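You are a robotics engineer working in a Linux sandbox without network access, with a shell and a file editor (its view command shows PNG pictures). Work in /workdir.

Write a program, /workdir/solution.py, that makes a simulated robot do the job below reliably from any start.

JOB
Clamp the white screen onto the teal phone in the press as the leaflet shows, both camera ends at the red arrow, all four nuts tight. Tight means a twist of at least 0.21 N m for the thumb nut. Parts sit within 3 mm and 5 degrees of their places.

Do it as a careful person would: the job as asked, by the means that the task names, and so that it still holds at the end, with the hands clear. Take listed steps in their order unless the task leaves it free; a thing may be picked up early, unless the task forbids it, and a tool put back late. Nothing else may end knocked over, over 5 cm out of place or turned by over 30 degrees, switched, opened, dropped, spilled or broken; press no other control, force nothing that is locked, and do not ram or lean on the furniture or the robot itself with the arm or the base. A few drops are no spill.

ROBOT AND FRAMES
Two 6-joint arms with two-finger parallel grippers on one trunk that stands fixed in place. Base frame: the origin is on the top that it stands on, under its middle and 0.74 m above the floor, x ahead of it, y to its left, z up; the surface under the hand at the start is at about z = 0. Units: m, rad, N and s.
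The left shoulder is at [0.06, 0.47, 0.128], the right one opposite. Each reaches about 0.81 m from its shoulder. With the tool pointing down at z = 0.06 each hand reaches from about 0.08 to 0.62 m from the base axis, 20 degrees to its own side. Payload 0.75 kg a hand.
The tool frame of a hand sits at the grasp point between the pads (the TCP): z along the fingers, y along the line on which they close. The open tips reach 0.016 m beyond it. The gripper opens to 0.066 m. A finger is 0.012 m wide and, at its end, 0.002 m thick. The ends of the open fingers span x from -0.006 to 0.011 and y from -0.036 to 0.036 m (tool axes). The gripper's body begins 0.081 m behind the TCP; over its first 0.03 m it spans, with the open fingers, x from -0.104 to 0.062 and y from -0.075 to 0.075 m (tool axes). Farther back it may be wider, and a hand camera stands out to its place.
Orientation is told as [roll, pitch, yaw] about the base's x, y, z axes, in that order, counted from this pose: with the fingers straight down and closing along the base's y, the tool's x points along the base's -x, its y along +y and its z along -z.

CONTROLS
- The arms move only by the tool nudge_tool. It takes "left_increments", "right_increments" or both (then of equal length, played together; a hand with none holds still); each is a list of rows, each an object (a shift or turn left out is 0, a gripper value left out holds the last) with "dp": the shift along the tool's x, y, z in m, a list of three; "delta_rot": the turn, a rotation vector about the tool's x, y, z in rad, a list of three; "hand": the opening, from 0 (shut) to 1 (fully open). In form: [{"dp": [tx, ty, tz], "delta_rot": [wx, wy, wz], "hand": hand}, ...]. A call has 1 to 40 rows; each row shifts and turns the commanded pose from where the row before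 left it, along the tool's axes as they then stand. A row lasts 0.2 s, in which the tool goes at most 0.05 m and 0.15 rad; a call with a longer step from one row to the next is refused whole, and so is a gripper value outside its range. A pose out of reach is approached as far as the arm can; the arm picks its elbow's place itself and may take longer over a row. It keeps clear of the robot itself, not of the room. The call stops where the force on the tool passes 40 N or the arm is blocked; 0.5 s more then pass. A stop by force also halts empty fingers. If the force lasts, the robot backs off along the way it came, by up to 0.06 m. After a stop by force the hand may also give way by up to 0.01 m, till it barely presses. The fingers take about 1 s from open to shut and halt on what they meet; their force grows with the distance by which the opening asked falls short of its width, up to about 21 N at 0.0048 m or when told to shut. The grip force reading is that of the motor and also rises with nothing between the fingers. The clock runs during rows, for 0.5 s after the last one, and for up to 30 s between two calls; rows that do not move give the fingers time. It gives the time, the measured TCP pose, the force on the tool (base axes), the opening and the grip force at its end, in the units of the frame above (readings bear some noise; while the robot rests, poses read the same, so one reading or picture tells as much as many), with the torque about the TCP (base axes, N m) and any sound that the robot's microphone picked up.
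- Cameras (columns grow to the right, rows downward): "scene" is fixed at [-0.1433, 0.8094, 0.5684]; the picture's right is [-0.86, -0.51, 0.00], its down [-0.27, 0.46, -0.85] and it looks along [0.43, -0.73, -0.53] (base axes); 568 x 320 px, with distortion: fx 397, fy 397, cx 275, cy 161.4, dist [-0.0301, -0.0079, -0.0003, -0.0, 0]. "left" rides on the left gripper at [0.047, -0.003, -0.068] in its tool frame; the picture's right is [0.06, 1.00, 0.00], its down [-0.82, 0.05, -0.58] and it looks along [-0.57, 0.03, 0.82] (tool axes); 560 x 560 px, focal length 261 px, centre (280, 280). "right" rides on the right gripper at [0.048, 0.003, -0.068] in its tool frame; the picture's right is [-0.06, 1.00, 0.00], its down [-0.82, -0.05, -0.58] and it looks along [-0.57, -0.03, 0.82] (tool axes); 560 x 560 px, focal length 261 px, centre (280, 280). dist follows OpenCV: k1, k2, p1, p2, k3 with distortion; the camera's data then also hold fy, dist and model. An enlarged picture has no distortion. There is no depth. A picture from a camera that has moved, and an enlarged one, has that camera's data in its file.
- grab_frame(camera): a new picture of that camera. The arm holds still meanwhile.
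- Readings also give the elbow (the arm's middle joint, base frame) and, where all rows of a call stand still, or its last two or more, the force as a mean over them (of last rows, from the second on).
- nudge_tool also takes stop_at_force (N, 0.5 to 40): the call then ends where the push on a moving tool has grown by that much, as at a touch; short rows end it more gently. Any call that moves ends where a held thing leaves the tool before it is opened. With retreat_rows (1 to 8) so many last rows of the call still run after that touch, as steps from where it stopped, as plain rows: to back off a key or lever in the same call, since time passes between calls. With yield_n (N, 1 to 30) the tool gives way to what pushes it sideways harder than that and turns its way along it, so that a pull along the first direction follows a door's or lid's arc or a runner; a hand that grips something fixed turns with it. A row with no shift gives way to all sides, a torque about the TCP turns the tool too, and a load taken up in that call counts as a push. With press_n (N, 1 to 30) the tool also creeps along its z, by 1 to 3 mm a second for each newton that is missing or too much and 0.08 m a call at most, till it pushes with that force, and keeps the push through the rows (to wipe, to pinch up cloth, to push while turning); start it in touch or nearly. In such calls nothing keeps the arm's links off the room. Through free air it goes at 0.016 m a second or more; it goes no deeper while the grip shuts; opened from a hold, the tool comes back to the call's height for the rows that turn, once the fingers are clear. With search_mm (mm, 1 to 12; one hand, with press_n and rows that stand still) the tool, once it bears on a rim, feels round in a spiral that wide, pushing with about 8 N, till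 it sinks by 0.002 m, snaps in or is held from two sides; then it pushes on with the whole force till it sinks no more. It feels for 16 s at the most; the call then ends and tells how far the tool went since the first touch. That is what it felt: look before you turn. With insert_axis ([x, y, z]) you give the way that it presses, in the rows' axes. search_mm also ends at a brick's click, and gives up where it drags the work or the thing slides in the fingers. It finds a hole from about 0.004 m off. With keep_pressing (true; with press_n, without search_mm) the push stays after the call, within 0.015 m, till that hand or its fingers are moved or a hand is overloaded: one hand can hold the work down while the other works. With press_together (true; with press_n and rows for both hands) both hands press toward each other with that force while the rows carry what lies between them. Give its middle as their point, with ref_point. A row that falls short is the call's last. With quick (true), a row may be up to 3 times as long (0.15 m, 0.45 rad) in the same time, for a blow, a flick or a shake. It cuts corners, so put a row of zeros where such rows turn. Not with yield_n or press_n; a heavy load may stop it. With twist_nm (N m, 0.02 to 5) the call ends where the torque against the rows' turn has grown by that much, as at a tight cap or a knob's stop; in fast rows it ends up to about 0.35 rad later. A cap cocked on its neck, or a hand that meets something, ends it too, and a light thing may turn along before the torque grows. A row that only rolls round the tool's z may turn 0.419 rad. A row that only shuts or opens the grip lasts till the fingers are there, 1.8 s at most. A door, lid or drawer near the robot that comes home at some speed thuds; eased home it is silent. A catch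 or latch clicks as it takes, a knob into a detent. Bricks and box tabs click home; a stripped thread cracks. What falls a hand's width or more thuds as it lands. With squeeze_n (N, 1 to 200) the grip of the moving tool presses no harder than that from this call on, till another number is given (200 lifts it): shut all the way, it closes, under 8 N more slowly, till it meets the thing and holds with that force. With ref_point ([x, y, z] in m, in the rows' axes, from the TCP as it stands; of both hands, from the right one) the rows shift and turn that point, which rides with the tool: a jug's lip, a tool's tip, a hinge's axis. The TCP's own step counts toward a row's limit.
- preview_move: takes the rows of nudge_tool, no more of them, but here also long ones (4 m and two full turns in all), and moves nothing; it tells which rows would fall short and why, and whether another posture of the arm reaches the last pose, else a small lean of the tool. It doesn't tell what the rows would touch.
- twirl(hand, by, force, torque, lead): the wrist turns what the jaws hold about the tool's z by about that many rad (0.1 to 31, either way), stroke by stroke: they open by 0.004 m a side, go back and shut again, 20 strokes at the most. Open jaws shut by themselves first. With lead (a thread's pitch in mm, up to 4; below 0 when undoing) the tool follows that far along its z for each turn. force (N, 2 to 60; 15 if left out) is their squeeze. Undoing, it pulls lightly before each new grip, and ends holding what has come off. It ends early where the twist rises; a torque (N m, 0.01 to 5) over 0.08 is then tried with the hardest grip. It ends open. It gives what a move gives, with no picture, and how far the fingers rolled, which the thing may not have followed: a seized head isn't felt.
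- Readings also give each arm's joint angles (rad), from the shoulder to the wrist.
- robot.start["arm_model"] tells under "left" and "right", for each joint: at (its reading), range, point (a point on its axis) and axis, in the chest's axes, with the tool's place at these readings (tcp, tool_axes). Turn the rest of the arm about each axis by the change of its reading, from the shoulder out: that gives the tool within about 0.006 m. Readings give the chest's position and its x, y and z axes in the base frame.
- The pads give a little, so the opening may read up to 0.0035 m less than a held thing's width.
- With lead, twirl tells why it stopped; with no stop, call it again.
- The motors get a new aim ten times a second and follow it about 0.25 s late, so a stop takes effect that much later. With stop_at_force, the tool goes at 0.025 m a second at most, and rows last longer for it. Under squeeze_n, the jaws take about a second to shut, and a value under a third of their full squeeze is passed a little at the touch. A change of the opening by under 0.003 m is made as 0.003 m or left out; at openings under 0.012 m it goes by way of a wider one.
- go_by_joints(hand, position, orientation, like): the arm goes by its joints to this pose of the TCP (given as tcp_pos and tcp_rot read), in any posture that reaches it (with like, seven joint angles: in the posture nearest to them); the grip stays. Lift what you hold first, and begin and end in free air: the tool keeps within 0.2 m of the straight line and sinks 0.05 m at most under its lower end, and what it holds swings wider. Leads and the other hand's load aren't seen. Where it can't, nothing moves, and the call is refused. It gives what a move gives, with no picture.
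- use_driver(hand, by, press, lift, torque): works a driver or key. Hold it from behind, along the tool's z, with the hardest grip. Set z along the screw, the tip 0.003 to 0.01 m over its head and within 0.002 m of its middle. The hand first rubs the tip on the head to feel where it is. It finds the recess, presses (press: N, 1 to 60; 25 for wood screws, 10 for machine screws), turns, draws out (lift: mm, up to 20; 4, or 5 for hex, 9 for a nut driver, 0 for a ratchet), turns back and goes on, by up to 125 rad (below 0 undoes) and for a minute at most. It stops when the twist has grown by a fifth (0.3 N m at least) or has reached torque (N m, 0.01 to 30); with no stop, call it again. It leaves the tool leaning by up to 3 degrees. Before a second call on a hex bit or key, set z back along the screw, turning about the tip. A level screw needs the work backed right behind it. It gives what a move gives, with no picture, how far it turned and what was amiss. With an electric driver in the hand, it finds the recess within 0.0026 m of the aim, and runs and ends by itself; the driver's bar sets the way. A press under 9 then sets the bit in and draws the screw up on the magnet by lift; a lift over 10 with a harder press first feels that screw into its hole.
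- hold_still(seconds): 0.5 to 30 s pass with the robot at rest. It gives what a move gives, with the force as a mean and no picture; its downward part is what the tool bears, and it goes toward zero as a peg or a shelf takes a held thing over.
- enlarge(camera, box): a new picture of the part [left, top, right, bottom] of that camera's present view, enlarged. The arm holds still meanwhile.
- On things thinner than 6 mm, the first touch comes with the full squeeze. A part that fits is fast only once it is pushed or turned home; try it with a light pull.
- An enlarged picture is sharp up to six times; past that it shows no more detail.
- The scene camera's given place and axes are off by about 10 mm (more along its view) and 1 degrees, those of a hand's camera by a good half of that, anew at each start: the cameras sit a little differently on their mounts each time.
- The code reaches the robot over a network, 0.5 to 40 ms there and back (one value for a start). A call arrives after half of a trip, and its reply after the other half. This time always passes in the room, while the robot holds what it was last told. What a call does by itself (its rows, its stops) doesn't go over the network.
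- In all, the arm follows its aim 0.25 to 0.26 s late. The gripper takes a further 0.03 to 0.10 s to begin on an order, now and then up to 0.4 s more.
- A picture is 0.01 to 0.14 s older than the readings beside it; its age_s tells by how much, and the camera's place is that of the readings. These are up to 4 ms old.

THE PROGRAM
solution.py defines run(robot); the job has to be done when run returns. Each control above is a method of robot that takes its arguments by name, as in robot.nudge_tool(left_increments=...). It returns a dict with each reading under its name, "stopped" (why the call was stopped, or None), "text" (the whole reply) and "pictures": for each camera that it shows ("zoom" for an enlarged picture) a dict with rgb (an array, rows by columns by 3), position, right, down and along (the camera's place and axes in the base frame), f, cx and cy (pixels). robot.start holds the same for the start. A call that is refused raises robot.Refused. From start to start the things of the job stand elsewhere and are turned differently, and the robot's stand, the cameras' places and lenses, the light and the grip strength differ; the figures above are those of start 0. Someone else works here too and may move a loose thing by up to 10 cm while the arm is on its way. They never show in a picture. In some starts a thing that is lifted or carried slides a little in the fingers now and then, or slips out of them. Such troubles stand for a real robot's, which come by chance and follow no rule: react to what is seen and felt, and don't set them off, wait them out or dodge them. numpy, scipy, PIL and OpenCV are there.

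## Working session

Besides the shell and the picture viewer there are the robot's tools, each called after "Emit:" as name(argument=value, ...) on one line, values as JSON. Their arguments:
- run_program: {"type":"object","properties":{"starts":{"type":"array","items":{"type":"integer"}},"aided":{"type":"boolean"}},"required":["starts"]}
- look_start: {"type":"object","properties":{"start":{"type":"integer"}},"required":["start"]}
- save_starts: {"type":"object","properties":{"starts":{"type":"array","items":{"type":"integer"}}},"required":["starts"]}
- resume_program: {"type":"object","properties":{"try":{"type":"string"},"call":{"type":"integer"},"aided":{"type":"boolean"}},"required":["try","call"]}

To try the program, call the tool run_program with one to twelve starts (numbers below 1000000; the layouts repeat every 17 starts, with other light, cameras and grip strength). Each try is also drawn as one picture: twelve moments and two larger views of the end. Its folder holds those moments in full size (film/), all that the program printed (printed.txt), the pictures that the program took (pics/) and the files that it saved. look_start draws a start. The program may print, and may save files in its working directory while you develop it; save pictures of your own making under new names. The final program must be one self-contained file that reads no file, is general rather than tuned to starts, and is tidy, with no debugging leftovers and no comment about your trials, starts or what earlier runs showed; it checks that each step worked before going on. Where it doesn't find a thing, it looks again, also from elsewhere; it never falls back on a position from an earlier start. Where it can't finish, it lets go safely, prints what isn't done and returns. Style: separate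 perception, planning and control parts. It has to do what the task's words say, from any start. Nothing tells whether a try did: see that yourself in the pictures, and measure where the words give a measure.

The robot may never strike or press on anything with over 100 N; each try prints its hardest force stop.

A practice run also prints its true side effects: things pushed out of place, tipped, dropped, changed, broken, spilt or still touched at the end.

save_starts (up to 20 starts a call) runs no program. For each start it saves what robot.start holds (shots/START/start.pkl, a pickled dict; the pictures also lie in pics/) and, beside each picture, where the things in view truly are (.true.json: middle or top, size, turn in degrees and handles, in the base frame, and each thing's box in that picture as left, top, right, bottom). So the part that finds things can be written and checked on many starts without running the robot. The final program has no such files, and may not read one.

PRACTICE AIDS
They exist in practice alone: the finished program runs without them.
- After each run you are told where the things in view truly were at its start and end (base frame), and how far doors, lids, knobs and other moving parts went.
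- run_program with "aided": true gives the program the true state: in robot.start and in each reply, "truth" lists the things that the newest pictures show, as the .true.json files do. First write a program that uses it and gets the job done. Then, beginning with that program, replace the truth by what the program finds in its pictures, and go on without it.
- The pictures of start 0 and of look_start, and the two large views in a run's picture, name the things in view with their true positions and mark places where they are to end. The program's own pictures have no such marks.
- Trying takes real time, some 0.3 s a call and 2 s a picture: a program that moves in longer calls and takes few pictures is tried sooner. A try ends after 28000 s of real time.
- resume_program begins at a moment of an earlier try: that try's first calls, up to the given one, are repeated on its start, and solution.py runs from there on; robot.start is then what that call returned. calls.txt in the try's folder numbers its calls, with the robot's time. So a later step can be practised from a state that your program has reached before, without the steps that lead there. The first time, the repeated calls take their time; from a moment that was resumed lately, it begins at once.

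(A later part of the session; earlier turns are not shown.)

```bash
cd /workdir; cat src/e_planning.py
```

```text
# ======================================================================================
# Planning
# ======================================================================================

WIDE_OPEN, NUT_OPEN, STUD_OPEN = 66.0, 40.0, 30.0
EASY_REACH, DRAG_LIMITS = 562, (47, 0.38)
TRAVEL_HEIGHT = 72.0
TILTS = np.radians([0, 6, -6, 12, -12, 18, -18, 24, -24, 30, -30])


@dataclass
class Grip:
    """How a kind is held.

    `spots` are the places between the pads with the way the hand faces, `tips` the height of
    the fingertips over the thing's bottom, `spare` how much wider than the thing the fingers
    open, and `entry` how far over its seat it first meets what guides it in. `pushes` are the
    places on its top where a fingertip can push it home.
    """
    width: float
    spots: list
    tips: float
    spare: float
    squeeze: float
    entry: float
    pushes: np.ndarray


def flat_grip(kind):
    walls = BASE_TOP - POCKET_DEPTH + BLOCK_HEIGHT
    pushes = [(60, 0), (-60, 0), (0, 27), (0, -27)] if kind is BEZEL else grid((-42, 42), (-18, 18))
    return Grip(58, [(0, 0, 0), (0, 0, np.pi)], -5.0, 8, 12, walls - seats_of(kind)[0][2, 3],
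                np.array(pushes))


GRIPS = {
    BLOCK: Grip(24, [(8, 0, 0), (8, 0, np.pi), (0, 8, np.pi / 2), (0, 8, -np.pi / 2)],
                11.0, 14, 200, POCKET_DEPTH, np.array([(9, 9), (9, -8), (-8, 9)])),
    SLEEVE: Grip(17.9, [(0, 0, k * TURN / 12) for k in range(12)], 10.0, 16, 200,
                 STUD_TOP - BASE_TOP, np.zeros((1, 2))),
    NUT: Grip(27, [(0, 0, (k + 0.5) * TURN / 12) for k in range(12)], 3.5, 14, 200,
              STUD_TOP - NUT_SEAT, np.zeros((1, 2))),
    PLATE: Grip(20.5, [(0, 0, 0), (0, 0, np.pi)], 16.0, 20, 200, STUD_TOP - PLATE_SEAT,
                grid((-62, 62), (-42, 42))),
    **{kind: flat_grip(kind) for kind in FLATS},
}


def grasps(kind, tilt):
    """The tool's poses in a thing's frame that hold it with this tilt."""
    grip = GRIPS[kind]
    contact = (0 if kind is NUT else PAD_CENTRE, 0, FINGER_TIP - min(kind.height - grip.tips, 14) / 2)
    for x, y, facing in grip.spots:
        axes = tool_axes(facing, tilt)
        lowest = transform(pose(rotation=axes), finger_corners(0, 1))[:, 2].min()
        yield pose((*((x, y) - (axes @ contact)[:2]), grip.tips - lowest), axes)


def rise_over(place):
    """How far over a pose a thing travels."""
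    return max(TRAVEL_HEIGHT - place[2, 3], 25)


def turns_of(kind, place):
    """All poses in which a thing looks as it does at `place`."""
    count = round(TURN / kind.period) if kind.period else 12
    return [place @ level_pose(0, 0, 0, k * TURN / count) for k in range(count)]


def dragged(press, stud, way):
    """Where the press slides when one of its studs is drawn a short way over the table."""
    arm, friction_radius = press[:2, :2] @ stud[:2], 95.0
    turn = (arm[0] * way[1] - arm[1] * way[0]) / (friction_radius ** 2 + arm @ arm)
    shift = way - turn * np.array([-arm[1], arm[0]])
    return level_pose(*press[:2, 3] + shift, 0, yaw_of(press) + turn)


def box_points(x0, x1, half_y, z0, z1):
    return np.array(list(itertools.product(np.linspace(x0, x1, 4), np.linspace(-half_y, half_y, 5),
                                           np.linspace(z0, z1, 3))))


def finger_points():
    """Points all over the hull of one shut finger."""
    sections = finger_corners(0, 1).reshape(3, 4, 3)[:, [0, 1, 3, 2]]
    points = []
    for back in (0, 3, 6, 10, 14, 19, 24, 30, 38, 48, 60, 75):
        share = np.interp(back, (0, 38, 75), (0, 1, 2))
        k = min(int(share), 1)
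        ring = sections[k] + (share - k) * (sections[k + 1] - sections[k])
        for start, end in zip(ring, np.roll(ring, 1, 0)):
            points += list(np.linspace(start, end, int(norm(end - start) / 6) + 2)[:-1])
    return np.array(points)


FINGER_POINTS = finger_points()
BODY_POINTS = np.vstack([box_points(-35, 35, 75, -130, -81), box_points(-104, -30, 30, -111, -81),
                         box_points(-130, -30, 30, -165, -105), box_points(30, 62, 24, -111, -58),
                         box_points(-40, 40, 40, -230, -130)])
BODY_MARGIN = 8.0


@dataclass
class Transfer:
    """One arm takes a part with `grasp`, the tool's pose in the part, to the pose `goal`.

    With `seat` given, that is the goal in the press's frame; otherwise it lies on the table.
    """
    cost: float
    side: str
    part: Part
    grasp: np.ndarray
    goal: np.ndarray
    seat: np.ndarray = None


class Planner:
    """Chooses arms, grasps and ways that are within reach and clear of everything known."""

    def __init__(self, world):
        self.world, self.calibration = world, world.calibration
        self.failures = []

    def clearance(self, tool, gap, without=(), carried=None):
        """The least distance of the hand, and of what it carries, from the things around."""
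        finger = FINGER_POINTS + (0, gap / 2, 0)
        points = [finger, finger * (1, -1, 1), BODY_POINTS]
        margins = [np.zeros(2 * len(finger)), np.full(len(BODY_POINTS), BODY_MARGIN)]
        if carried:
            points.append(transform(carried.hold, carried.kind.outline))
            margins.append(np.zeros(len(carried.kind.outline)))
        points, margins = transform(tool, np.vstack(points)), np.concatenate(margins)
        least = 30.0
        for kind, place in self.world.things(without):
            local = transform(inv(place), points)
            near = (norm(local[:, :2], axis=1) < kind.radius + 30) & (local[:, 2] < kind.height + 30)
            if near.any():
                least = min(least, (kind.shape.distance(local[near]) - margins[near]).min())
        return least

    def strain(self, side, tool):
        """How awkward a pose is for an arm; infinite when it cannot be had."""
        q = self.calibration.joints(side, tool)
        if q is None or (q < Linkage.LOW + 0.1).any() or (q > Linkage.HIGH - 0.1).any():
            return np.inf
        bend = q[2] - Linkage.ELBOW_BEND
        if bend < 0.25 or q[4] < 0.3:
            return np.inf
        return 4 * max(0, 0.8 - bend) ** 2 + 0.04 * q[5] ** 2 + max(0, abs(q[5]) - 2.5)

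    def descent_cost(self, side, tool, rise, gap, without):
        """The cost of coming straight down to a pose from `rise` above it."""
        cost = max(self.strain(side, raised(tool, height)) for height in (0, rise))
        if cost == np.inf:
            return cost
        room = self.clearance(tool, gap, without)
        if room < 1.0 or self.clearance(raised(tool, rise), WIDE_OPEN, without) < 1.0:
            return np.inf
        from_stand = STAND.shape.distance(transform(tool, BODY_POINTS)).min()
        repeats = sum(side == other and norm(to_twist(inv(tool) @ failed) * (1, 1, 1, 100, 100, 100)) < 15
                      for other, failed in self.failures)
        return cost + 0.25 * max(0, 4.5 - room) ** 2 + max(0, 35 - from_stand) / 10 + 1.5 * repeats

    def push(self, point, without):
        """The arm and tool pose that best set the shut fingertips on a point, or None."""
        options = []
        for side, tilt, k in itertools.product(SHOULDERS, TILTS[:7], range(8)):
            axes = tool_axes(k * TURN / 8, tilt)
            tool = pose(point - axes @ (PAD_CENTRE, 0, FINGER_TIP), axes)
            options.append((self.descent_cost(side, tool, 45, 0, without) + 10 * tilt ** 2, side, tool))
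        cost, side, tool = min(options, key=lambda option: option[0])
        return (side, tool) if cost < np.inf else None

    def transfer(self, parts, goals, tilts=TILTS):
        """The best way to bring any of these parts to any of these poses, or None."""
        kind = parts[0].kind
        grip, best, known = GRIPS[kind], None, {}

        def cost_at(side, place, grasp, gap, without):
            tool = place @ grasp
            key = side, (tool.round(2) + 0.0).tobytes()
            if key not in known:
                known[key] = self.descent_cost(side, tool, rise_over(place), gap, without)
            return known[key]

        for tilt in tilts:
            leaning = 6 * tilt ** 2
            if best and best.cost < leaning:
                break
            for side, grasp in itertools.product(SHOULDERS, grasps(kind, tilt)):
                take, part = min(((cost_at(side, p.place, grasp, grip.width + grip.spare, [p]), p)
                                  for p in parts), key=lambda entry: entry[0])
                if take == np.inf:
                    continue
                for goal in (turn for goal in goals for turn in turns_of(kind, goal)):
                    cost = leaning + take + cost_at(side, raised(goal, max(0, 1 - grip.tips)), grasp,
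                                                    grip.width + 6, [part])
                    if cost < (best.cost if best else np.inf):
                        best = Transfer(cost, side, part, grasp, goal)
        return best

    def fitting(self, parts, seats):
        """The next transfer toward a seat: straight there, or to a handier place on the table."""
        press = self.calibration.press()
        goals = [press @ seat for seat in seats]
        tilts = TILTS[:1] if parts[0].kind is NUT else TILTS
        direct = self.transfer(parts, goals, tilts)
        if direct is None or direct.cost > 2.2:
            by_table = self.hand_over(parts, goals, tilts)
            if by_table and (direct is None or by_table.cost + 1.5 < direct.cost):
                return by_table
        if direct:
            direct.seat = inv(press) @ direct.goal
        return direct

    def turning(self, side, place):
        """The tool's pose on a nut with the last joint at zero, and the range in which that joint
        can turn there; None if this arm cannot work the nut."""
        tool = levelled(place) @ next(grasps(NUT, 0))
        q = self.calibration.joints(side, tool)
        if q is None:
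            return None
        tool = tool @ level_pose(0, 0, 0, -q[5])
        if self.strain(side, raised(tool, rise_over(place))) == np.inf:
            return None
        angles = np.linspace(-2.62, 2.62, 21)
        free = [self.clearance(tool @ level_pose(0, 0, 0, angle), NUT_OPEN, [BASE, *self.world.parts]) > 2
                for angle in angles]
        runs = [list(run) for clear, run in itertools.groupby(range(21), free.__getitem__) if clear]
        longest = max(runs, key=len, default=[])
        return (tool, angles[longest[0]], angles[longest[-1]]) if len(longest) > 6 else None

    def turner(self, place):
        """The arm that works a nut at this pose best, or None."""
        able = [side for side in SHOULDERS if self.turning(side, place)]
        return min(able, key=lambda side: norm(place[:2, 3] - SHOULDERS[side][:2]), default=None)

    def stretch(self, press):
        """How far the arms have to reach for the farthest stud of the press at this pose."""
        studs = transform(press, np.c_[STUD * CORNERS, np.zeros(4)])
        return np.min([norm((studs - self.calibration.shoulder(side))[:, :2], axis=1)
                       for side in SHOULDERS], axis=0).max()

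    def room_round_press(self, press):
        """How far the press would be from the loose things, and from the mat under them."""
        return min(BASE.shape.distance(transform(inv(press) @ place, kind.outline) * (1, 1, 0)).min()
                   - (25 if kind in FLATS else 0) for kind, place in self.world.things([BASE]))

    def stud_grasp(self, places, stud):
        """The arm and the grasp in the press's frame that hold a stud at these poses, or None.

        It is best drawn by the face of a pad, and across the arm rather than along it.
        """
        options = []
        for side, tilt, k in itertools.product(SHOULDERS, TILTS[::2] * -1, range(12)):
            axes = tool_axes(k * TURN / 12, tilt)
            grasp = pose(stud - axes @ (PAD_CENTRE, 0, FINGER_TIP - 7), axes)
            cost = sum(self.descent_cost(side, place @ grasp, 45, STUD_OPEN, [BASE]) for place in places)
            first, last = places[0] @ grasp, places[-1] @ grasp
            way, outward = (last - first)[:3, 3], (first[:3, 3] - SHOULDERS[side]) / 450
            cost += (abs(way @ first[:3, 0]) + abs(way @ outward) * norm(outward) ** 3) / norm(way)
            options.append((cost + 6 * tilt ** 2, side, grasp))
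        cost, side, grasp = min(options, key=lambda option: option[0])
        return (side, grasp) if cost < 8 else None

    def drag(self, home):
        """How to drag the bare press by a stud so that all its studs come within easy reach.

        Returns the arm, its grasp and the poses that the press passes through, or None if
        nothing is to be gained. The press stays within `DRAG_LIMITS` of `home`.
        """
        press, options = self.calibration.press(), []
        for corner, way in itertools.product(CORNERS, circle(4, 48)):
            stud, places = np.r_[STUD * corner, BASE_TOP + 14], [press]
            for _ in range(20):
                places = [*places, dragged(places[-1], stud, way)]
                away = inv(home) @ places[-1]
                if norm(away[:2, 3]) > DRAG_LIMITS[0] or abs(yaw_of(away)) > DRAG_LIMITS[1]:
                    break
                cost = max(self.stretch(places[-1]), EASY_REACH - 16) + 0.3 * len(places)
                options.append((cost, stud, places))
        needed = min(15, self.room_round_press(press) - 2)
        for cost, stud, places in sorted(options, key=lambda option: option[0]):
            if cost > self.stretch(press) - 2:
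                break
            if all(self.room_round_press(place) > needed for place in places[::-3]):
                choice = self.stud_grasp((press, places[-1]), stud)
                if choice:
                    return *choice, places
        return None

    def free_spots(self, part, near):
        """Places on the table with room all round for a part and the fingers, nearest first."""
        spots = grid(range(120, 500, 20), range(-420, 421, 20))
        spots = spots[np.argsort(norm(spots - near, axis=1))]
        room = np.full(len(spots), np.inf)
        for kind, place in self.world.things([part]):
            local = transform(inv(place), np.c_[spots, np.full(len(spots), kind.rest + 1)])
            room = np.minimum(room, kind.shape.distance(local) - (25 if kind in FLATS else 0))
        return spots[room > part.kind.radius + 22]

    def resting_place(self, side, part, tool):
        """A free place on the table where an arm can set down the part that it holds, or None."""
        yaw = yaw_of(tool @ part.hold)
        for spot in self.free_spots(part, 0.7 * tool[:2, 3] + 0.3 * np.array(SHOULDERS[side][:2]))[:60:3]:
            goal = level_pose(*spot, 0, yaw)
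            if self.descent_cost(side, goal @ inv(part.hold), TRAVEL_HEIGHT, WIDE_OPEN, ()) < 1:
                return goal
        return None

    def hand_over(self, parts, goals, tilts):
        """A transfer to a spot on the table from which an arm reaches a goal well."""
        part, best = min(parts, key=lambda p: abs(p.place[1, 3])), None
        yaws = np.arange(4) * TURN / 8 if part.kind not in (NUT, SLEEVE) else (0,)
        for near in ((200, 0), (200, -70), (200, 70), (300, -260), (300, 260)):
            for spot, yaw in itertools.product(self.free_spots(part, near)[:1], yaws):
                first = self.transfer([part], [level_pose(*spot, 0, yaw)])
                if first is None or best and first.cost > best.cost:
                    continue
                before, part.place = part.place, first.goal
                second = self.transfer([part], goals, tilts)
                part.place = before
                if second and (best is None or first.cost + second.cost < best.cost):
                    first.cost += second.cost
                    best = first
            if best and best.cost < 0.6:
                break
        return best

    def route(self, side, start, end, gap):
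        """Joint angles along a clear way from one posture to another, or None."""
        linkage = self.calibration.linkages[side]

        def leg(a, b):
            heights = [linkage.forward(q)[2, 3] for q in (a, b)]
            travel = max(abs(b - a).max() / 0.09, abs(b - a)[0] / 0.06, 1)
            path = []
            for share in np.linspace(0, 1, int(np.ceil(travel)) + 1)[1:]:
                q = a + share * (b - a)
                tool = linkage.forward(q)
                sag = np.interp(share, (0, 1), heights) - tool[2, 3]
                level = linkage.inverse(raised(tool, sag)) if sag > 0 else None
                path.append(q if level is None else level)
            return path

        def lifted(q, height):
            tool = linkage.forward(q)
            inward = np.r_[linkage.shoulder[:2] - tool[:2, 3], 0] / 600
            for pull in range(0, 200, 20):
                higher = linkage.inverse(shifted(raised(tool, height), pull * inward))
                if higher is not None and higher[2] > 0.55:
                    return higher
            return q

        def room(q):
            return self.clearance(self.calibration.tool(side, q), gap, (), self.world.carried())

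        needed = min(8.0, room(start) - 1, room(end) - 1)
        turn = np.clip((start[0] + end[0]) / 2, -1, 1)
        inner = linkage.inverse(pose(linkage.shoulder + rot_z(turn) @ (260, 0, 90), tool_axes(turn)))
        for stops in ([], *([lifted(start, h), lifted(end, h)] for h in (35, 90)),
                      [lifted(start, 50), inner, lifted(end, 50)]):
            stops = [start, *stops, end]
            path = [q for a, b in zip(stops, stops[1:]) for q in leg(a, b)]
            if all(room(q) >= needed for q in path):
                return path
        return None

    def viewpoint(self, side, target, distance, swing=0.0, tilt=0.0):
        """Joint angles at which the camera sees a point below its fingertips, or None.

        The hand faces away from its shoulder, but for `swing`.
        """
        away = np.subtract(target, SHOULDERS[side])
        eye = self.calibration.mount(side)[:3, 3]
        for more, ahead in itertools.product((0, 0.2, 0.4), (0.22, 0.4)):
            axes = tool_axes(np.arctan2(away[1], away[0]) + swing, tilt + more)
            tool = pose(target - axes @ (eye + distance * np.array([-np.sin(ahead), 0, np.cos(ahead)])),
                        axes)
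            if self.strain(side, tool) < np.inf and self.clearance(tool, WIDE_OPEN) > 15:
                return self.calibration.joints(side, tool)
        return None

    def outlook(self, side, bearing, radius, height, tilt):
        """Joint angles with the tool at a bearing toward the other arm, in degrees like `tilt`."""
        turn = np.radians(bearing if side == "right" else -bearing)
        spot = (*SHOULDERS[side][:2], height) + rot_z(turn) @ (radius, 0, 0)
        return self.calibration.linkages[side].inverse(pose(spot, tool_axes(turn, np.radians(tilt))))
```

```bash
cd /workdir; cat src/d_world.py; cat dev/hooks.py
```

```text
@dataclass(eq=False)
class Part:
    """A thing of the job: loose at `place`, fitted at `seat` in the press's frame, or in the
    fingers at `hold` in the tool's frame."""
    kind: Kind
    place: np.ndarray
    seat: np.ndarray = None
    hold: np.ndarray = None


class World:
    """What the robot believes about the press and the parts, kept up from pictures."""

    def __init__(self, calibration):
        self.calibration = calibration
        self.table_colours = {}
        self.fixtures = [(STAND, np.eye(4))]
        self.parts = []
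        self.has_press = False

    def prepare(self, view):
        return view.prepare(self.table_colours[view.side], self.calibration.mount(view.side))

    def carried(self):
        return next((part for part in self.parts if part.hold is not None), None)

    def loose(self, kind):
        return [part for part in self.parts
                if part.seat is None and part.hold is None and part.kind is kind]

    def fitted(self, kind=None):
        return [part for part in self.parts if part.seat is not None and kind in (None, part.kind)]

    def free_seats(self, kind):
        return [seat for seat in seats_of(kind)
                if all(norm((part.seat - seat)[:2, 3]) > 20 for part in self.fitted(kind))]

    def place_of(self, part):
        return part.place if part.seat is None else self.calibration.press() @ part.seat

    def things(self, without=()):
        """The kind and pose of everything that stands on the table."""
        things = self.fixtures + [(part.kind, self.place_of(part)) for part in self.parts
                                  if part.hold is None and part not in without]
        if self.has_press and BASE not in without:
            things.append((BASE, self.calibration.press()))
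        return things

    def matcher(self, view, shape, without=()):
        """A matcher that knows what is in the way."""
        into, part = inv(self.calibration.camera(view)), self.carried()
        screens = [(kind.shape, into @ place) for kind, place in self.things(without)]
        if part:
            screens.append((part.kind.shape, inv(self.calibration.mount(view.side)) @ part.hold))
        return Matcher(view, shape, screens)

    def candidates(self, views, kind, height, without=()):
        """Guesses at a kind over several views, best first, clear of what is known to be there."""
        things = [(other.shape, inv(place)) for other, place in self.things(without)]
        found = []
        for view in views:
            camera = self.calibration.camera(view)

            def allowed(points):
                return ~np.any([shape.hides(transform(into, camera[:3, 3]),
                                            transform(into, points), 2.0)
                                for shape, into in things], axis=0)
            found += [(score - norm(place[:3, 3] - camera[:3, 3]) / 2000, place, view)
                      for score, place in guesses(view, camera, kind, height, allowed)]
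        return [entry[1:] for entry in sorted(found, key=lambda entry: -entry[0])]

    def learn_mount(self, view):
        """Learns where a camera sits on its hand from how it sees the fingers."""
        def predict(state):
            return inv(self.calibration.mount(view.side, state))
        view.prepare(self.table_colours[view.side])
        expected, covariance, _ = self.calibration.expect(view.side, predict)
        sighting = Matcher(view, fingers_shape(view.gap)).locate(expected, covariance)
        if sighting is not None and sighting.good():
            self.calibration.learn(predict, sighting, spread(0.1, 0.1, 0.002, 0.002))

    def _press_from(self, view):
        return lambda state: inv(self.calibration.camera(view, state)) @ self.calibration.press(state)

    def sight_press(self, view):
        """The press's pose as this view has it, or None; the calibration learns from it."""
        predict = self._press_from(view)
        expected, covariance, jitter = self.calibration.expect(view.side, predict)
        shape = CLOSED_PRESS if self.fitted(PLATE) else BASE.shape
        sighting = self.matcher(view, shape, [BASE]).locate(expected, 2 * covariance)
        if sighting is None or not sighting.good(0.1, 0.6):
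            return None
        self.calibration.learn(predict, sighting, jitter)
        return self.calibration.camera(view) @ sighting.place

    def find_press(self, views):
        """Looks for the bare press anywhere in these views."""
        for place, view in self.candidates(views, BASE, 0)[:8]:
            camera = self.calibration.camera(view)
            _, covariance, _ = self.calibration.expect(
                view.side, lambda state: inv(self.calibration.camera(view, state)) @ place)
            matcher = self.matcher(view, BASE.shape)
            sighting = best_of(matcher.locate(inv(camera) @ place @ level_pose(0, 0, 0, turn),
                                              0.3 * covariance + spread(6, 3, 0.01, 0.06))
                               for turn in (0, np.pi))
            if sighting and sighting.good(0.4, 0.6):
                self.calibration.loosen_press(100, 0.5, camera @ sighting.place)
                predict = self._press_from(view)
                self.calibration.learn(predict, sighting,
                                       self.calibration.expect(view.side, predict)[2])
                self.has_press = True
                return True
        return False

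    def find_arrow(self, views):
        """Turns the press's frame so that -x is the end where these views show the red arrow."""
        votes = 0.0
        for view, end in itertools.product(views, (1, -1)):
            place = inv(self.calibration.camera(view)) @ self.calibration.press()
            spots = np.c_[ARROW * end, np.full(len(ARROW), BASE_TOP)]
            votes += end * view.look_up(0, place[None], spots, [2 + RED])[0].mean()
        if votes < 0:
            self.calibration.loosen_press(0, 0, self.calibration.press() @ level_pose(0, 0, 0, np.pi))
        return abs(votes) > 1.5

    def find_leaflet(self, views):
        """Looks for the leaflet's board, which faces the robot and has to be kept clear of."""
        self.fixtures = self.fixtures[:1]
        shape = LEAFLET.shape
        poses = np.array([level_pose(x, y, 0, yaw) for x in range(400, 760, 10)
                          for y in range(-280, 290, 16) for yaw in np.arange(-0.6, 0.61, 0.06)])
        intos = [inv(self.calibration.camera(view)) for view in views]
        scores = sum(view.look_up(2, into @ poses, shape.patches, [2 + shape.colours])[0].mean(1)
                     for view, into in zip(views, intos))
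        place, best = poses[scores.argmax()], 0.0
        for view in views:
            sighting = self.sight(view, LEAFLET, [place], spread(9, 3, 0.015, 0.04))
            if sighting and sighting.seen * sighting.support > best:
                best = sighting.seen * sighting.support
                self.fixtures[1:] = [(LEAFLET, levelled(sighting.place, 0))]

    def sight(self, view, kind, places, covariance, without=()):
        """The best sighting of a thing near any of these poses, in the base frame, or None."""
        matcher, camera = self.matcher(view, kind.shape, without), self.calibration.camera(view)
        sighting = best_of(matcher.locate(inv(camera) @ place, covariance) for place in places)
        if sighting is None or not sighting.good(support=0.42):
            return None
        sighting.place = camera @ sighting.place
        return sighting

    def sight_loose(self, view, part):
        """Refines where a loose part lies; False if it is not there."""
        kind = part.kind
        sighting = self.sight(view, kind, lookalikes(kind, part.place),
                              spread(2, 1.5, 0.012, kind.spin(2)), [part])
        if sighting:
            part.place = settled(nearest_turn(kind, sighting.place, part.place))
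        return sighting is not None

    def sight_held(self, view):
        """Measures how the carried part sits in the fingers; False if it is not to be seen."""
        part, mount = self.carried(), self.calibration.mount(view.side)
        kind, matcher = part.kind, Matcher(view, part.kind.shape)
        sighting = None
        for covariance in (spread(1.5, 1.5, 0.025, kind.spin(2)), spread(4, 5, 0.12, kind.spin(4))):
            sighting = best_of([sighting, matcher.locate(inv(mount) @ part.hold, covariance)])
            if sighting and sighting.support > 0.85:
                break
        if sighting is None or sighting.seen < 0.2 or sighting.support < 0.5:
            return False
        part.hold = mount @ sighting.place
        return True

    def sight_stud(self, view, seat):
        """The press's pose, shifted to agree with how this view shows the stud under a seat."""
        camera, press = self.calibration.camera(view), self.calibration.press()
        stud = press @ level_pose(*seat[:2, 3])
        sighting = self.matcher(view, STUD_END, [BASE]).locate(inv(camera) @ stud,
                                                              spread(1.2, 0.4, 0.001, 0.001))
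        if sighting is None or not sighting.good(0.3, 0.6):
            return None
        top = (0, 0, STUD_TOP)
        return shifted(press, transform(camera @ sighting.place, top) - transform(stud, top))

    def sight_nut(self, view, nut):
        """Measures the place of a nut on its stud, and its height and turn there; False if unseen."""
        camera, place = self.calibration.camera(view), self.place_of(nut)
        matcher = Matcher(view, NUT.shape)
        sighting = best_of(matcher.locate(inv(camera) @ place @ level_pose(0, 0, -0.5, turn),
                                          spread(1.8, 1.2, 0.012, 0.09)) for turn in (0, 0.17, 0.35))
        if sighting is None or sighting.seen < 0.3 or sighting.support < 0.5:
            return False
        nut.place = levelled(camera @ sighting.place)
        nut.seat = level_pose(*nut.seat[:2, 3], nut.place[2, 3],
                              yaw_of(inv(self.calibration.press()) @ nut.place))
        return True

    def in_plain_sight(self, view, part):
        into = inv(self.calibration.camera(view))
        return (norm((into @ part.place)[:3, 3]) < 330 and
                self.matcher(view, part.kind.shape, [part]).visible(into @ part.place)[2] > 0.9)

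    def scan(self, views, kind):
        """Brings the loose things of a kind up to date from these views."""
        known, found = self.loose(kind), []
        for place, view in self.candidates(views, kind, kind.rest, known)[:30]:
            eye = self.calibration.camera(view)[:3, 3]
            sight_line = place[:3, 3] - eye
            if any(norm(np.cross(other[:3, 3] - eye, sight_line)) / norm(sight_line)
                   < kind.radius + 0.02 * norm(sight_line) for other in found):
                continue
            sighting = self.sight(view, kind, lookalikes(kind, place),
                                  spread(3, 2, 0.012, kind.spin(6, 0.25)), known)
            if sighting and sighting.seen > 0.5:
                place = levelled(sighting.place, kind.rest)
                if not any(overlaps(kind, other, place) for other in found):
                    found.append(place)
                if kind not in SMALL:
                    break
        for part in known:
            same = [k for k, place in enumerate(found) if overlaps(kind, part.place, place)]
            plain = [view for view in views if self.in_plain_sight(view, part)]
            if same:
                part.place = nearest_turn(kind, found.pop(same[0]), part.place)
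            elif found and kind not in SMALL or plain and not self.sight_loose(plain[0], part):
                self.parts.remove(part)
        self.parts += [Part(kind, place) for place in found]


def overlaps(kind, place, other):
    return norm((place - other)[:2, 3]) < min(kind.radius + 6, 40)


def settled(place):
    """A pose made level, unless it clearly leans."""
    return levelled(place) if tilt_of(place) < 0.05 else place


def lookalikes(kind, place):
    """A pose, and those turns of it that differ only in detail."""
    count = {BLOCK: 4, PHONE: 2, SCREEN: 2}.get(kind, 1)
    return [place @ level_pose(0, 0, 0, k * TURN / count) for k in range(count)]


def nearest_turn(kind, place, like):
    """Of the poses in which a thing looks as at `place`, the one turned most like `like`."""
    turn = wrap(yaw_of(inv(place) @ like))
    return place @ level_pose(0, 0, 0, turn - wrap(turn, kind.period) if kind.period else turn)


# ---- development hooks ----
import time, pickle, io, os, sys, traceback, base64, zlib
np.set_printoptions(precision=2, suppress=True, linewidth=200)
_LOG = []
_STATE = {"calls": 0, "time": 0.0, "out": None}


def note(*args):
    print("[%d %.0fs]" % (_STATE["calls"], _STATE["time"]), *[round(float(a), 2) if isinstance(a, float) else a for a in args], file=_STATE["out"] or sys.stdout, flush=True)


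def show(s):
    return 'None' if s is None else 'sup %.2f col %.2f seen %.2f' % (s.support, s.colour, s.seen)


def error(a, b):
    return np.r_[(a - b)[:3, 3], np.degrees(Rotation.from_matrix(a[:3, :3] @ b[:3, :3].T).as_rotvec())]


class _Pickler(pickle.Pickler):
    def persistent_id(self, obj):
        if isinstance(obj, Kind):
            return obj.name
        if isinstance(obj, _Recorder):
            return "robot"
        if isinstance(obj, type) and obj in (Job, Arm, World, Planner, Calibration, Linkage, Part, Transfer):
            return "class " + obj.__name__
        if isinstance(obj, np.ndarray) and obj.ndim == 3 and obj.dtype == np.uint8:
            return "rgb %d" % obj.shape[0]


def dump_job(job):
    f = io.BytesIO()
    _Pickler(f, 2).dump(job)
    return f.getvalue()


def load_job(data, robot):
    class U(pickle.Unpickler):
        def persistent_load(self, name):
            if name == "robot":
                return robot
            if name.startswith("class "):
                return globals()[name[6:]]
            if name.startswith("rgb "):
                return np.zeros((int(name[4:]),) * 2 + (3,), np.uint8)
            return [k for k in list(globals().values()) if isinstance(k, Kind) and k.name == name][0]
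    return U(io.BytesIO(data)).load()


def checkpoint(job):
    if _STATE["out"]:
        open("ck_%d.pkl" % _STATE["calls"], "wb").write(dump_job(job))
    note("checkpoint")


def _slim(r):
    r = dict(r)
    r["pictures"] = {k: {**p, "rgb": cv2.imencode(".png", p["rgb"])[1].tobytes()} for k, p in (r.get("pictures") or {}).items()}
    return r


class _Recorder:
    def __init__(self, robot):
        self._robot, self.start, self.Refused = robot, robot.start, robot.Refused
        self._file = open("log.pkl", "wb")
        pickle.dump(("start", {}, _slim(robot.start)), self._file)

    def __getattr__(self, name):
        def call(**kw):
            _STATE["calls"] += 1
            r = getattr(self._robot, name)(**kw)
            _STATE["time"] = r.get("time", _STATE["time"])
            if r.get("truth"):
                _STATE["truth"] = r["truth"]
            pickle.dump((name, kw, _slim(r)), self._file)
            self._file.flush()
            odd = [l for l in r["text"].split("\n") if any(w in l for w in ("sound", "reach", "left the")) and "stopped in" not in l]
            if odd or r["stopped"]:
                note("ODD", name, r["stopped"], odd)
            return r
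        return call


_RESUME = None


def _main(job):
    job.work()


def run(robot):
    _STATE["out"] = open("out.txt", "w")
    robot = _Recorder(robot)
    began = time.time()
    try:
        if _RESUME:
            _STATE["calls"] = _RESUME[0]
            job = load_job(zlib.decompress(base64.b64decode(_RESUME[1])), robot)
        else:
            job = Job(robot)
        _main(job)
    except Exception:
        note(traceback.format_exc())
        print(traceback.format_exc().strip().split("\n")[-1])
    note("end; real %.0f s, cpu %.0f s" % (time.time() - began, time.process_time()))


def truth(name, near=None):
    T = [t for t in _STATE.get("truth", []) if name in t["name"]]
    if near is not None:
        T.sort(key=lambda t: norm(np.array(t["centre"]) * 1e3 - near))
    return [(np.array(t["centre"]) * 1e3, t["yaw"], t["tilt"], t["foot_top_z"]) for t in T[:1]]


def brief(r):
    return [l for l in r["text"].split("\n") if not l.startswith(("left", "right_tcp", "right_joint", "right_elbow", "right_wrist", "right_f", "right_g", "chest", "time"))]
```

```bash
cd /workdir; cat src/c_perception.py
```

```text
# ======================================================================================
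# Perception
# ======================================================================================

def log_colours(rgb):
    """Redness, blueness and brightness, which a camera's cast and gain only shift."""
    logs = np.log(cv2.GaussianBlur(rgb.astype(np.float32), (0, 0), 0.7) + 8)
    return np.dstack([logs[..., 0] - logs[..., 1], logs[..., 2] - logs[..., 1], logs[..., 1]])


def label_colours(relative):
    """Names each pixel's colour, given relative to that of the table."""
    red, blue, bright = np.moveaxis(relative, -1, 0)
    rules = ((RED, (red > 0.5) & (blue > -0.4)),
             (YELLOW, (blue < -0.3) | ((blue < -0.15) & (bright > 0.25))),
             (BLUE, (blue > 0.52) & (blue > 0.25 - 0.4 * red)),
             (SLATE, (abs(red + 0.2) < 0.11) & (abs(blue - 0.3) < 0.085) & (abs(bright + 0.65) < 0.5)),
             (BLACK, (bright < -0.8) & (red > -0.85)),
             (CYAN, red < -1.45),
             (TEAL, (red < -0.6) & (blue < 0.45)),
             (TABLE, (abs(red) < 0.07) & (abs(blue + 0.02) < 0.075) & (bright > -0.8)),
             (LIGHT, (abs(red + 0.05) < 0.1) & (abs(blue - 0.14) < 0.1) & (bright > -0.75)))
    return np.select([rule for _, rule in rules], [label for label, _ in rules], OTHER).astype("u1")


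class View:
    """One picture of a hand camera, with the joint angles and finger gap it was taken at."""

    def __init__(self, picture, side, q, gap):
        self.rgb, self.side, self.q, self.gap = picture["rgb"], side, q, gap
        self.focal = picture["f"]
        self.centre = np.array([picture["cx"], picture["cy"]]) - 0.5
        self.size = np.array(self.rgb.shape[1::-1])
        self.image = self.labels = self.blocked = None
        self.levels = []

    def prepare(self, table_colour, mount=None):
        """Works out colours and edges; given the camera's mount, the fingers are blanked."""
        relative = log_colours(self.rgb) - table_colour
        self.labels = label_colours(relative)
        fingers = np.zeros(self.labels.shape, np.uint8)
        if mount is not None:
            for side in (1, -1):
                corners = transform(inv(mount), finger_corners(self.gap, side))
                corners[:, 2] = corners[:, 2].clip(8)
                cv2.fillConvexPoly(fingers, cv2.convexHull(self.project(corners).astype("i4")), 1)
            reach = 2 * int(self.focal / 60) + 1
            fingers = cv2.dilate(fingers, np.ones((reach, reach))) & (relative[..., 2] < -0.8)
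            fingers &= self.labels == BLACK
            fingers = cv2.dilate(cv2.morphologyEx(fingers, cv2.MORPH_OPEN, np.ones((3, 3))),
                                 np.ones((7, 7)))
        self.blocked = fingers > 0
        self.labels[self.blocked] = HIDDEN
        self.image = cv2.GaussianBlur(16 * np.sqrt(self.rgb.astype(np.float32) + 4), (0, 0), 0.7)
        gx, gy = (cv2.Sobel(self.image, -1, *order, scale=1 / 8) for order in ((1, 0), (0, 1)))
        gain = ~self.blocked / ((gx * gx + gy * gy).sum(2) + 20)
        layers = [(gx * gx - gy * gy).sum(2) * gain, (2 * gx * gy).sum(2) * gain]
        layers += [np.where(self.blocked, 0.35, self.labels == label) for label in range(HIDDEN)]
        stack = np.dstack(layers).astype(np.float32)
        self.levels = []
        for _ in range(6):
            level = cv2.copyMakeBorder(cv2.GaussianBlur(stack, (0, 0), 0.8), 1, 1, 1, 1,
                                       cv2.BORDER_CONSTANT)
            level[[0, -1], :, 2:] = level[:, [0, -1], 2:] = 0.3
            self.levels.append(level.astype(np.float16))
            stack = cv2.pyrDown(stack)
            stack[..., :2] *= 1.7
        return self

    def project(self, points):
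        return points[..., :2] / np.maximum(points[..., 2:], 1) * self.focal + self.centre

    def rays(self, pixels):
        return np.c_[(pixels - self.centre) / self.focal, np.ones(len(pixels))]

    def shows(self, points):
        """Which points, in the camera's frame, lie in the picture and clear of the fingers."""
        pixels = self.project(points)
        inside = (points[:, 2] > 10) & ((pixels > 3) & (pixels < self.size - 4)).all(1)
        x, y = pixels[inside].round().astype(int).T
        inside[inside] = ~self.blocked[y, x]
        return inside

    def look_up(self, level, poses, points, layers):
        """Each layer's values where the points land under each of many poses."""
        stack, values = self.levels[level], []
        for some in np.array_split(poses, 1 + len(poses) // 3000):
            pixels = self.project(points @ some[:, :3, :3].transpose(0, 2, 1) + some[:, None, :3, 3])
            x, y = ((pixels[..., k] / 2 ** level + 1.5).clip(0, stack.shape[1 - k] - 1).astype(int)
                    for k in (0, 1))
            values.append([stack[y, x, layer] for layer in layers])
        return np.concatenate(values, axis=1, dtype=np.float32)

    def normals(self, place, edges):
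        """The pixels of edge points and the unit normals of the edges there."""
        points = transform(place, edges[:, :3])
        pixels = self.project(points)
        along = self.project(points + 0.1 * edges[:, 3:] @ place[:3, :3].T) - pixels
        along /= norm(along, axis=1, keepdims=True) + 1e-9
        return pixels, np.c_[-along[:, 1], along[:, 0]]

    def nearest_edges(self, pixels, normals, reach):
        """How far along each normal the likeliest edge lies, and whether there is one."""
        steps = np.arange(-reach - 2, reach + 3)
        along = np.c_[normals[:, 1], -normals[:, 0]]
        profile = 0
        for offset in (-1.5, -0.5, 0.5, 1.5):
            spots = ((pixels + offset * along)[:, None] + steps[:, None] * normals[:, None])
            profile += cv2.remap(self.image, spots.astype(np.float32), None, cv2.INTER_LINEAR,
                                 borderMode=cv2.BORDER_REPLICATE)
        slope = norm(profile[:, 2:] - profile[:, :-2], axis=2) / 14
        before, middle, after = slope[:, :-2], slope[:, 1:-1], slope[:, 2:]
        weight = ((middle >= before) & (middle > after) & (middle > 1.6)) * np.sqrt(
            middle.clip(0, 12)) * np.exp(-(steps[2:-2] / (0.8 * reach + 0.5)) ** 2)
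        best = np.arange(len(pixels)), weight.argmax(1)
        bend = np.minimum(before[best] - 2 * middle[best] + after[best], -1e-6)
        offsets = best[1] - reach + (0.5 * (before[best] - after[best]) / bend).clip(-1, 1)
        return offsets, weight[best] > 0


@dataclass
class Sighting:
    """A thing's pose in a camera's frame, and how well the picture bears it out."""
    place: np.ndarray
    information: np.ndarray
    support: float
    colour: float
    seen: float
    merit: float

    def good(self, seen=0.2, support=0.5):
        return self.support > support and self.colour > 0.55 and self.seen >= seen


class Matcher:
    """Finds a shape in a view near an expected pose: first by sampling, then by its edges.

    `screens` lists the shapes that may hide it, each with its pose in the camera's frame.
    """

    def __init__(self, view, shape, screens=()):
        self.view, self.shape = view, shape
        self.screens = [(screen, inv(place)) for screen, place in screens]
        self.random = np.random.default_rng(0)

    def visible(self, place):
        """The edge points and patches in sight, and their share of those facing the camera."""
        eye = inv(place)[:3, 3]
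        edges = self.shape.edges_from(eye)
        points = np.r_[edges[:, :3], self.shape.patches]
        facing = ~self.shape.hides(eye, points, -0.1)
        points = transform(place, points)
        shown = facing & self.view.shows(points)
        nearer = points * (1 - 2.5 / norm(points, axis=1, keepdims=True))
        for screen, into in self.screens:
            shown[shown] = ~screen.hides(into[:3, 3], transform(into, nearer[shown]), 1.0)
        count = len(edges)
        return edges[shown[:count]], shown[count:], shown[:count].sum() / facing[:count].sum()

    def jacobian(self, place, points, normals):
        """How far points move along the normals, in pixels, with a twist of the shape."""
        seen = transform(place, points)
        slope = np.c_[normals, -(normals * seen[:, :2]).sum(1) / seen[:, 2]]
        slope = slope * self.view.focal / seen[:, 2:] @ place[:3, :3]
        return np.c_[slope, np.cross(points, slope)]

    def sample(self, place, root, edges, patches):
        """Anneals a crowd of poses over ever sharper maps; returns a few distinct leaders."""
        view = self.view
        edges = edges[::1 + len(edges) // 130]
        pixels, normals = view.normals(place, edges)
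        motion = self.jacobian(place, edges[:, :3], normals) @ root
        _, strength, axes = np.linalg.svd(motion / np.sqrt(len(edges)), full_matrices=False)
        strength = np.maximum(strength, 1e-6)
        root = root @ axes.T
        double = np.c_[normals[:, 0] ** 2 - normals[:, 1] ** 2, 2 * normals.prod(1)]
        coarsest = np.log2(max(1.0, min(strength[0] / 2, norm(np.ptp(pixels, axis=0)) / 24)))
        first = min(int(round(coarsest)), len(view.levels) - 1)
        crowd = np.r_[np.zeros((1, 6)), 1.2 * self.random.standard_normal((2500, 6))]
        for level in (first, *range(first, -1, -1)):
            twists = crowd @ root.T
            poses = np.tile(np.eye(4), (len(crowd), 1, 1))
            poses[:, :3, :3] = Rotation.from_rotvec(twists[:, 3:]).as_matrix()
            poses[:, :3, 3] = twists[:, :3]
            poses = place @ poses
            cosine, sine = view.look_up(level, poses, edges[:, :3], (0, 1))
            score = (cosine * double[:, 0] + sine * double[:, 1]).mean(1)
            if patches.any():
                score += 0.5 * view.look_up(level, poses, self.shape.patches[patches],
                                            [2 + self.shape.colours[patches]])[0].mean(1)
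            order = np.argsort(0.004 * (crowd ** 2).sum(1) - score)
            leaders = []
            while len(order) and len(leaders) < 30:
                leaders.append(order[0])
                apart = norm((crowd[order] - crowd[order[0]]) * strength, axis=1)
                order = order[apart > 0.8 * 2 ** level]
            spread = np.minimum(0.6 * 2 ** level / strength, 0.6)
            best = poses[leaders]
            crowd = np.repeat(crowd[leaders], 40, axis=0)
            jitter = spread * self.random.standard_normal(crowd.shape)
            jitter[::40] = 0
            crowd += jitter
        return best[[k for k in (0, 1, 4, 12) if k < len(best)]]

    def refine(self, place, expected, prior):
        """Pulls the shape's edges onto the picture's, with `prior` holding it to `expected`."""
        view = self.view
        for reach in (4, 3, 2, 2):
            if reach != 3:
                edges, patches, seen = self.visible(place)
            if len(edges) < 12:
                return None
            points = edges[:, :3]
            pixels, normals = view.normals(place, edges)
            offsets, found = view.nearest_edges(pixels, normals, reach)
            targets = pixels + offsets[:, None] * normals
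            for _ in range(3):
                misses = ((targets - view.project(transform(place, points))) * normals).sum(1)
                weights = found / (1 + (misses / (0.4 + 0.15 * reach)) ** 2) ** 2
                weights *= 16 * min(1.0, 30 / len(edges))
                jacobian = self.jacobian(place, points, normals)
                information = jacobian.T @ (jacobian * weights[:, None])
                strayed = to_twist(inv(expected) @ place)
                place = place @ from_twist(np.linalg.solve(
                    information + prior, jacobian.T @ (weights * misses) - prior @ strayed))
        support = np.mean(found & (abs(misses) < 0.7 + view.focal / 2500))
        colour = 1.0
        if patches.sum() > 3:
            x, y = view.project(transform(place, self.shape.patches[patches])).round().T
            shown = view.labels[y.clip(0, view.size[1] - 1).astype(int),
                                x.clip(0, view.size[0] - 1).astype(int)]
            colour = np.mean(shown == self.shape.colours[patches])
        merit = (support + 0.5 * colour) * seen ** 0.15 - 0.004 * strayed @ prior @ strayed
        return Sighting(place, information, support, colour, seen, merit)

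    def locate(self, expected, covariance):
        """The best sighting, given the covariance of the twist from the expected pose."""
        edges, patches, _ = self.visible(expected)
        if len(edges) < 12:
            return None
        covariance = covariance + 1e-9 * np.eye(6)
        starts = self.sample(expected, np.linalg.cholesky(covariance), edges, patches)
        return best_of(self.refine(start, expected, inv(covariance)) for start in starts)


def best_of(sightings):
    return max((s for s in sightings if s is not None), key=lambda s: s.merit, default=None)


def spread(shift, lift, tilt, yaw):
    """The covariance of a twist with these standard deviations."""
    return np.diag(np.square([shift, shift, lift, tilt, tilt, yaw]))


def adjoint(matrix):
    """Carries twists from the frame that `matrix` places into the frame it is placed in."""
    rotation = matrix[:3, :3]
    return np.block([[rotation, np.cross(matrix[:3, 3], rotation.T).T],
                     [np.zeros((3, 3)), rotation]])


def on_plane(camera, rays, height):
    """Where a camera's rays meet a level plane; those that miss it land far away."""
    ways = rays @ camera[:3, :3].T
    return camera[:3, 3] + ways * (height - camera[2, 3]) / np.minimum(ways[:, 2:], -1e-3)


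def in_workspace(points):
    return (abs(points[..., 0] - 300) < 420) & (abs(points[..., 1]) < 660)


def table_colour_of(views, cameras):
    """The table's colour as one camera renders it."""
    samples = []
    for view, camera in zip(views, cameras):
        pixels = grid(range(4, view.size[0], 8), range(4, view.size[1], 8))
        ground = on_plane(camera, view.rays(pixels), 0)
        x, y = pixels[(abs(ground[:, 0] - 250) < 230) & (abs(ground[:, 1]) < 500)].astype(int).T
        colours = log_colours(view.rgb)[y, x]
        samples.append(colours[(colours[:, 2] > np.log(80)) & (abs(colours[:, 0] - 0.05) < 0.2)
                               & (abs(colours[:, 1] + 0.2) < 0.22)])
    return np.median(np.vstack(samples), axis=0)


def guesses(view, camera, kind, height, allowed):
    """Level poses at which a view's colours suggest a thing of this kind, with their scores.

    `allowed` tells for an array of points whether the thing's anchor may be there.
    """
    (anchor, colour), shape = kind.anchor, kind.shape
    step, reach = np.clip(kind.radius / 18, 2.0, 8), 480 if kind in SMALL else 620
    spots = on_plane(camera, view.rays(np.argwhere(view.labels == colour)[:, ::-1]),
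                     height + anchor[2])
    spots = spots[in_workspace(spots) & (norm(spots - camera[:3, 3], axis=1) < reach)]
    spots = np.unique((spots / step).round(), axis=0) * step
    spots = spots[allowed(spots), :2]
    if not len(spots):
        return []
    count = int(np.clip(kind.period * kind.radius / 6, 1, 90))
    turns = np.array([level_pose(0, 0, height, kind.period * k / count) for k in range(count)])
    poses = np.repeat(turns[None], len(spots), axis=0)
    poses[..., :2, 3] = spots[:, None] - turns[:, :2, :3] @ anchor
    poses = poses.reshape(-1, 4, 4)
    upper = ~shape.hides(np.array([0, 0, 1e4]), shape.patches, -0.1)
    level = 0 if kind in SMALL else 1
    scores = view.look_up(level, inv(camera) @ poses, shape.patches[upper],
                          [2 + shape.colours[upper]])[0].mean(1)
    poses, scores = poses[scores > 0.15], scores[scores > 0.15]
    table, mat = view.look_up(level, inv(camera) @ poses, kind.surroundings, (2 + TABLE, 2 + CYAN))
    scores = np.sqrt(scores) * (0.25 + 0.75 * (table + mat).mean(1))
    order = np.argsort(-scores)
    order = order[scores[order] > (0.6 if kind in SMALL else 0.3)]
    found = []
    while len(order) and len(found) < 6:
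        found.append((scores[order[0]], poses[order[0]]))
        order = order[norm(poses[order, :2, 3] - poses[order[0], :2, 3], axis=1)
                      > min(kind.radius + 6, 40)]
    return found


class Calibration:
    """A Kalman filter over where the hands and cameras truly are, and over the press's place.

    Each arm has offsets on its joints, a give under its own weight, a twist of its stand and a
    twist of its camera's mount.
    """

    ARM_SPREAD = np.r_[0.03, 0.02, 0.02, 0.06, 0.06, 0.06, 0.002, 0.003, 0.015, 0.015,
                       5, 5, 4, 0.008, 0.008, 0.01, 4.5, 4.5, 6.5, 0.012, 0.012, 0.012]
    JITTER = spread(0.3, 0.3, 0.0016, 0.0012)

    def __init__(self, linkages, mounts):
        self.linkages, self.mounts = linkages, mounts
        size = len(self.ARM_SPREAD)
        self.slots = {side: slice(3 + k * size, 3 + (k + 1) * size) for k, side in enumerate(mounts)}
        self.state = np.zeros(3 + 2 * size)
        self.covariance = np.diag(np.r_[0, 0, 0, self.ARM_SPREAD, self.ARM_SPREAD] ** 2)

    def _errors(self, side, q, state):
        values = (self.state if state is None else state)[self.slots[side]]
        linkage = self.linkages[side]
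        offsets = values[:6] + np.r_[0, values[6:10] * linkage.gravity_torques(q), 0]
        return offsets, pose(linkage.shoulder) @ from_twist(values[10:16]) @ pose(-linkage.shoulder)

    def tool(self, side, q, state=None):
        offsets, stand = self._errors(side, q, state)
        return stand @ self.linkages[side].forward(q + offsets)

    def joints(self, side, tool):
        """The joint readings at which the tool truly has this pose, or None."""
        _, stand = self._errors(side, np.zeros(6), None)
        q = self.linkages[side].inverse(inv(stand) @ tool)
        return None if q is None else q - self._errors(side, q, None)[0]

    def shoulder(self, side):
        return self.linkages[side].shoulder + self.state[self.slots[side]][10:13]

    def mount(self, side, state=None):
        values = (self.state if state is None else state)[self.slots[side]]
        return self.mounts[side] @ from_twist(values[16:])

    def camera(self, view, state=None):
        return self.tool(view.side, view.q, state) @ self.mount(view.side, state)

    def press(self, state=None):
        x, y, yaw = (self.state if state is None else state)[:3]
        return level_pose(x, y, 0, yaw)

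    def loosen_press(self, shift, yaw, place=None):
        """Allows for the press having moved, to about `place` if that is given."""
        if place is not None:
            self.state[:3] = (*place[:2, 3], yaw_of(place))
        self.covariance[:3, :3] += np.diag(np.square([shift, shift, yaw]))

    def _linearise(self, predict, state):
        expected = predict(state)
        steps = 1e-5 * np.eye(len(state))
        back = inv(expected)
        return expected, np.array([to_twist(back @ predict(state + s)) for s in steps]).T / 1e-5

    def expect(self, side, predict):
        """A predicted pose in the camera's frame, its covariance, and the part due to jitter."""
        expected, jacobian = self._linearise(predict, self.state)
        carry = adjoint(inv(self.mount(side) @ expected))
        jitter = carry @ self.JITTER @ carry.T
        return expected, jacobian @ self.covariance @ jacobian.T + jitter, jitter

    def learn(self, predict, sighting, jitter):
        noise = inv(sighting.information + 1e-4 * np.eye(6)) + jitter
        state = self.state
        for _ in range(3):
            expected, jacobian = self._linearise(predict, state)
            surprise = to_twist(inv(expected) @ sighting.place) + jacobian @ (state - self.state)
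            gain = self.covariance @ jacobian.T @ inv(jacobian @ self.covariance @ jacobian.T + noise)
            state = self.state + gain @ surprise
        keep = np.eye(len(state)) - gain @ jacobian
        self.state = state
        self.covariance = keep @ self.covariance @ keep.T + gain @ noise @ gain.T
```

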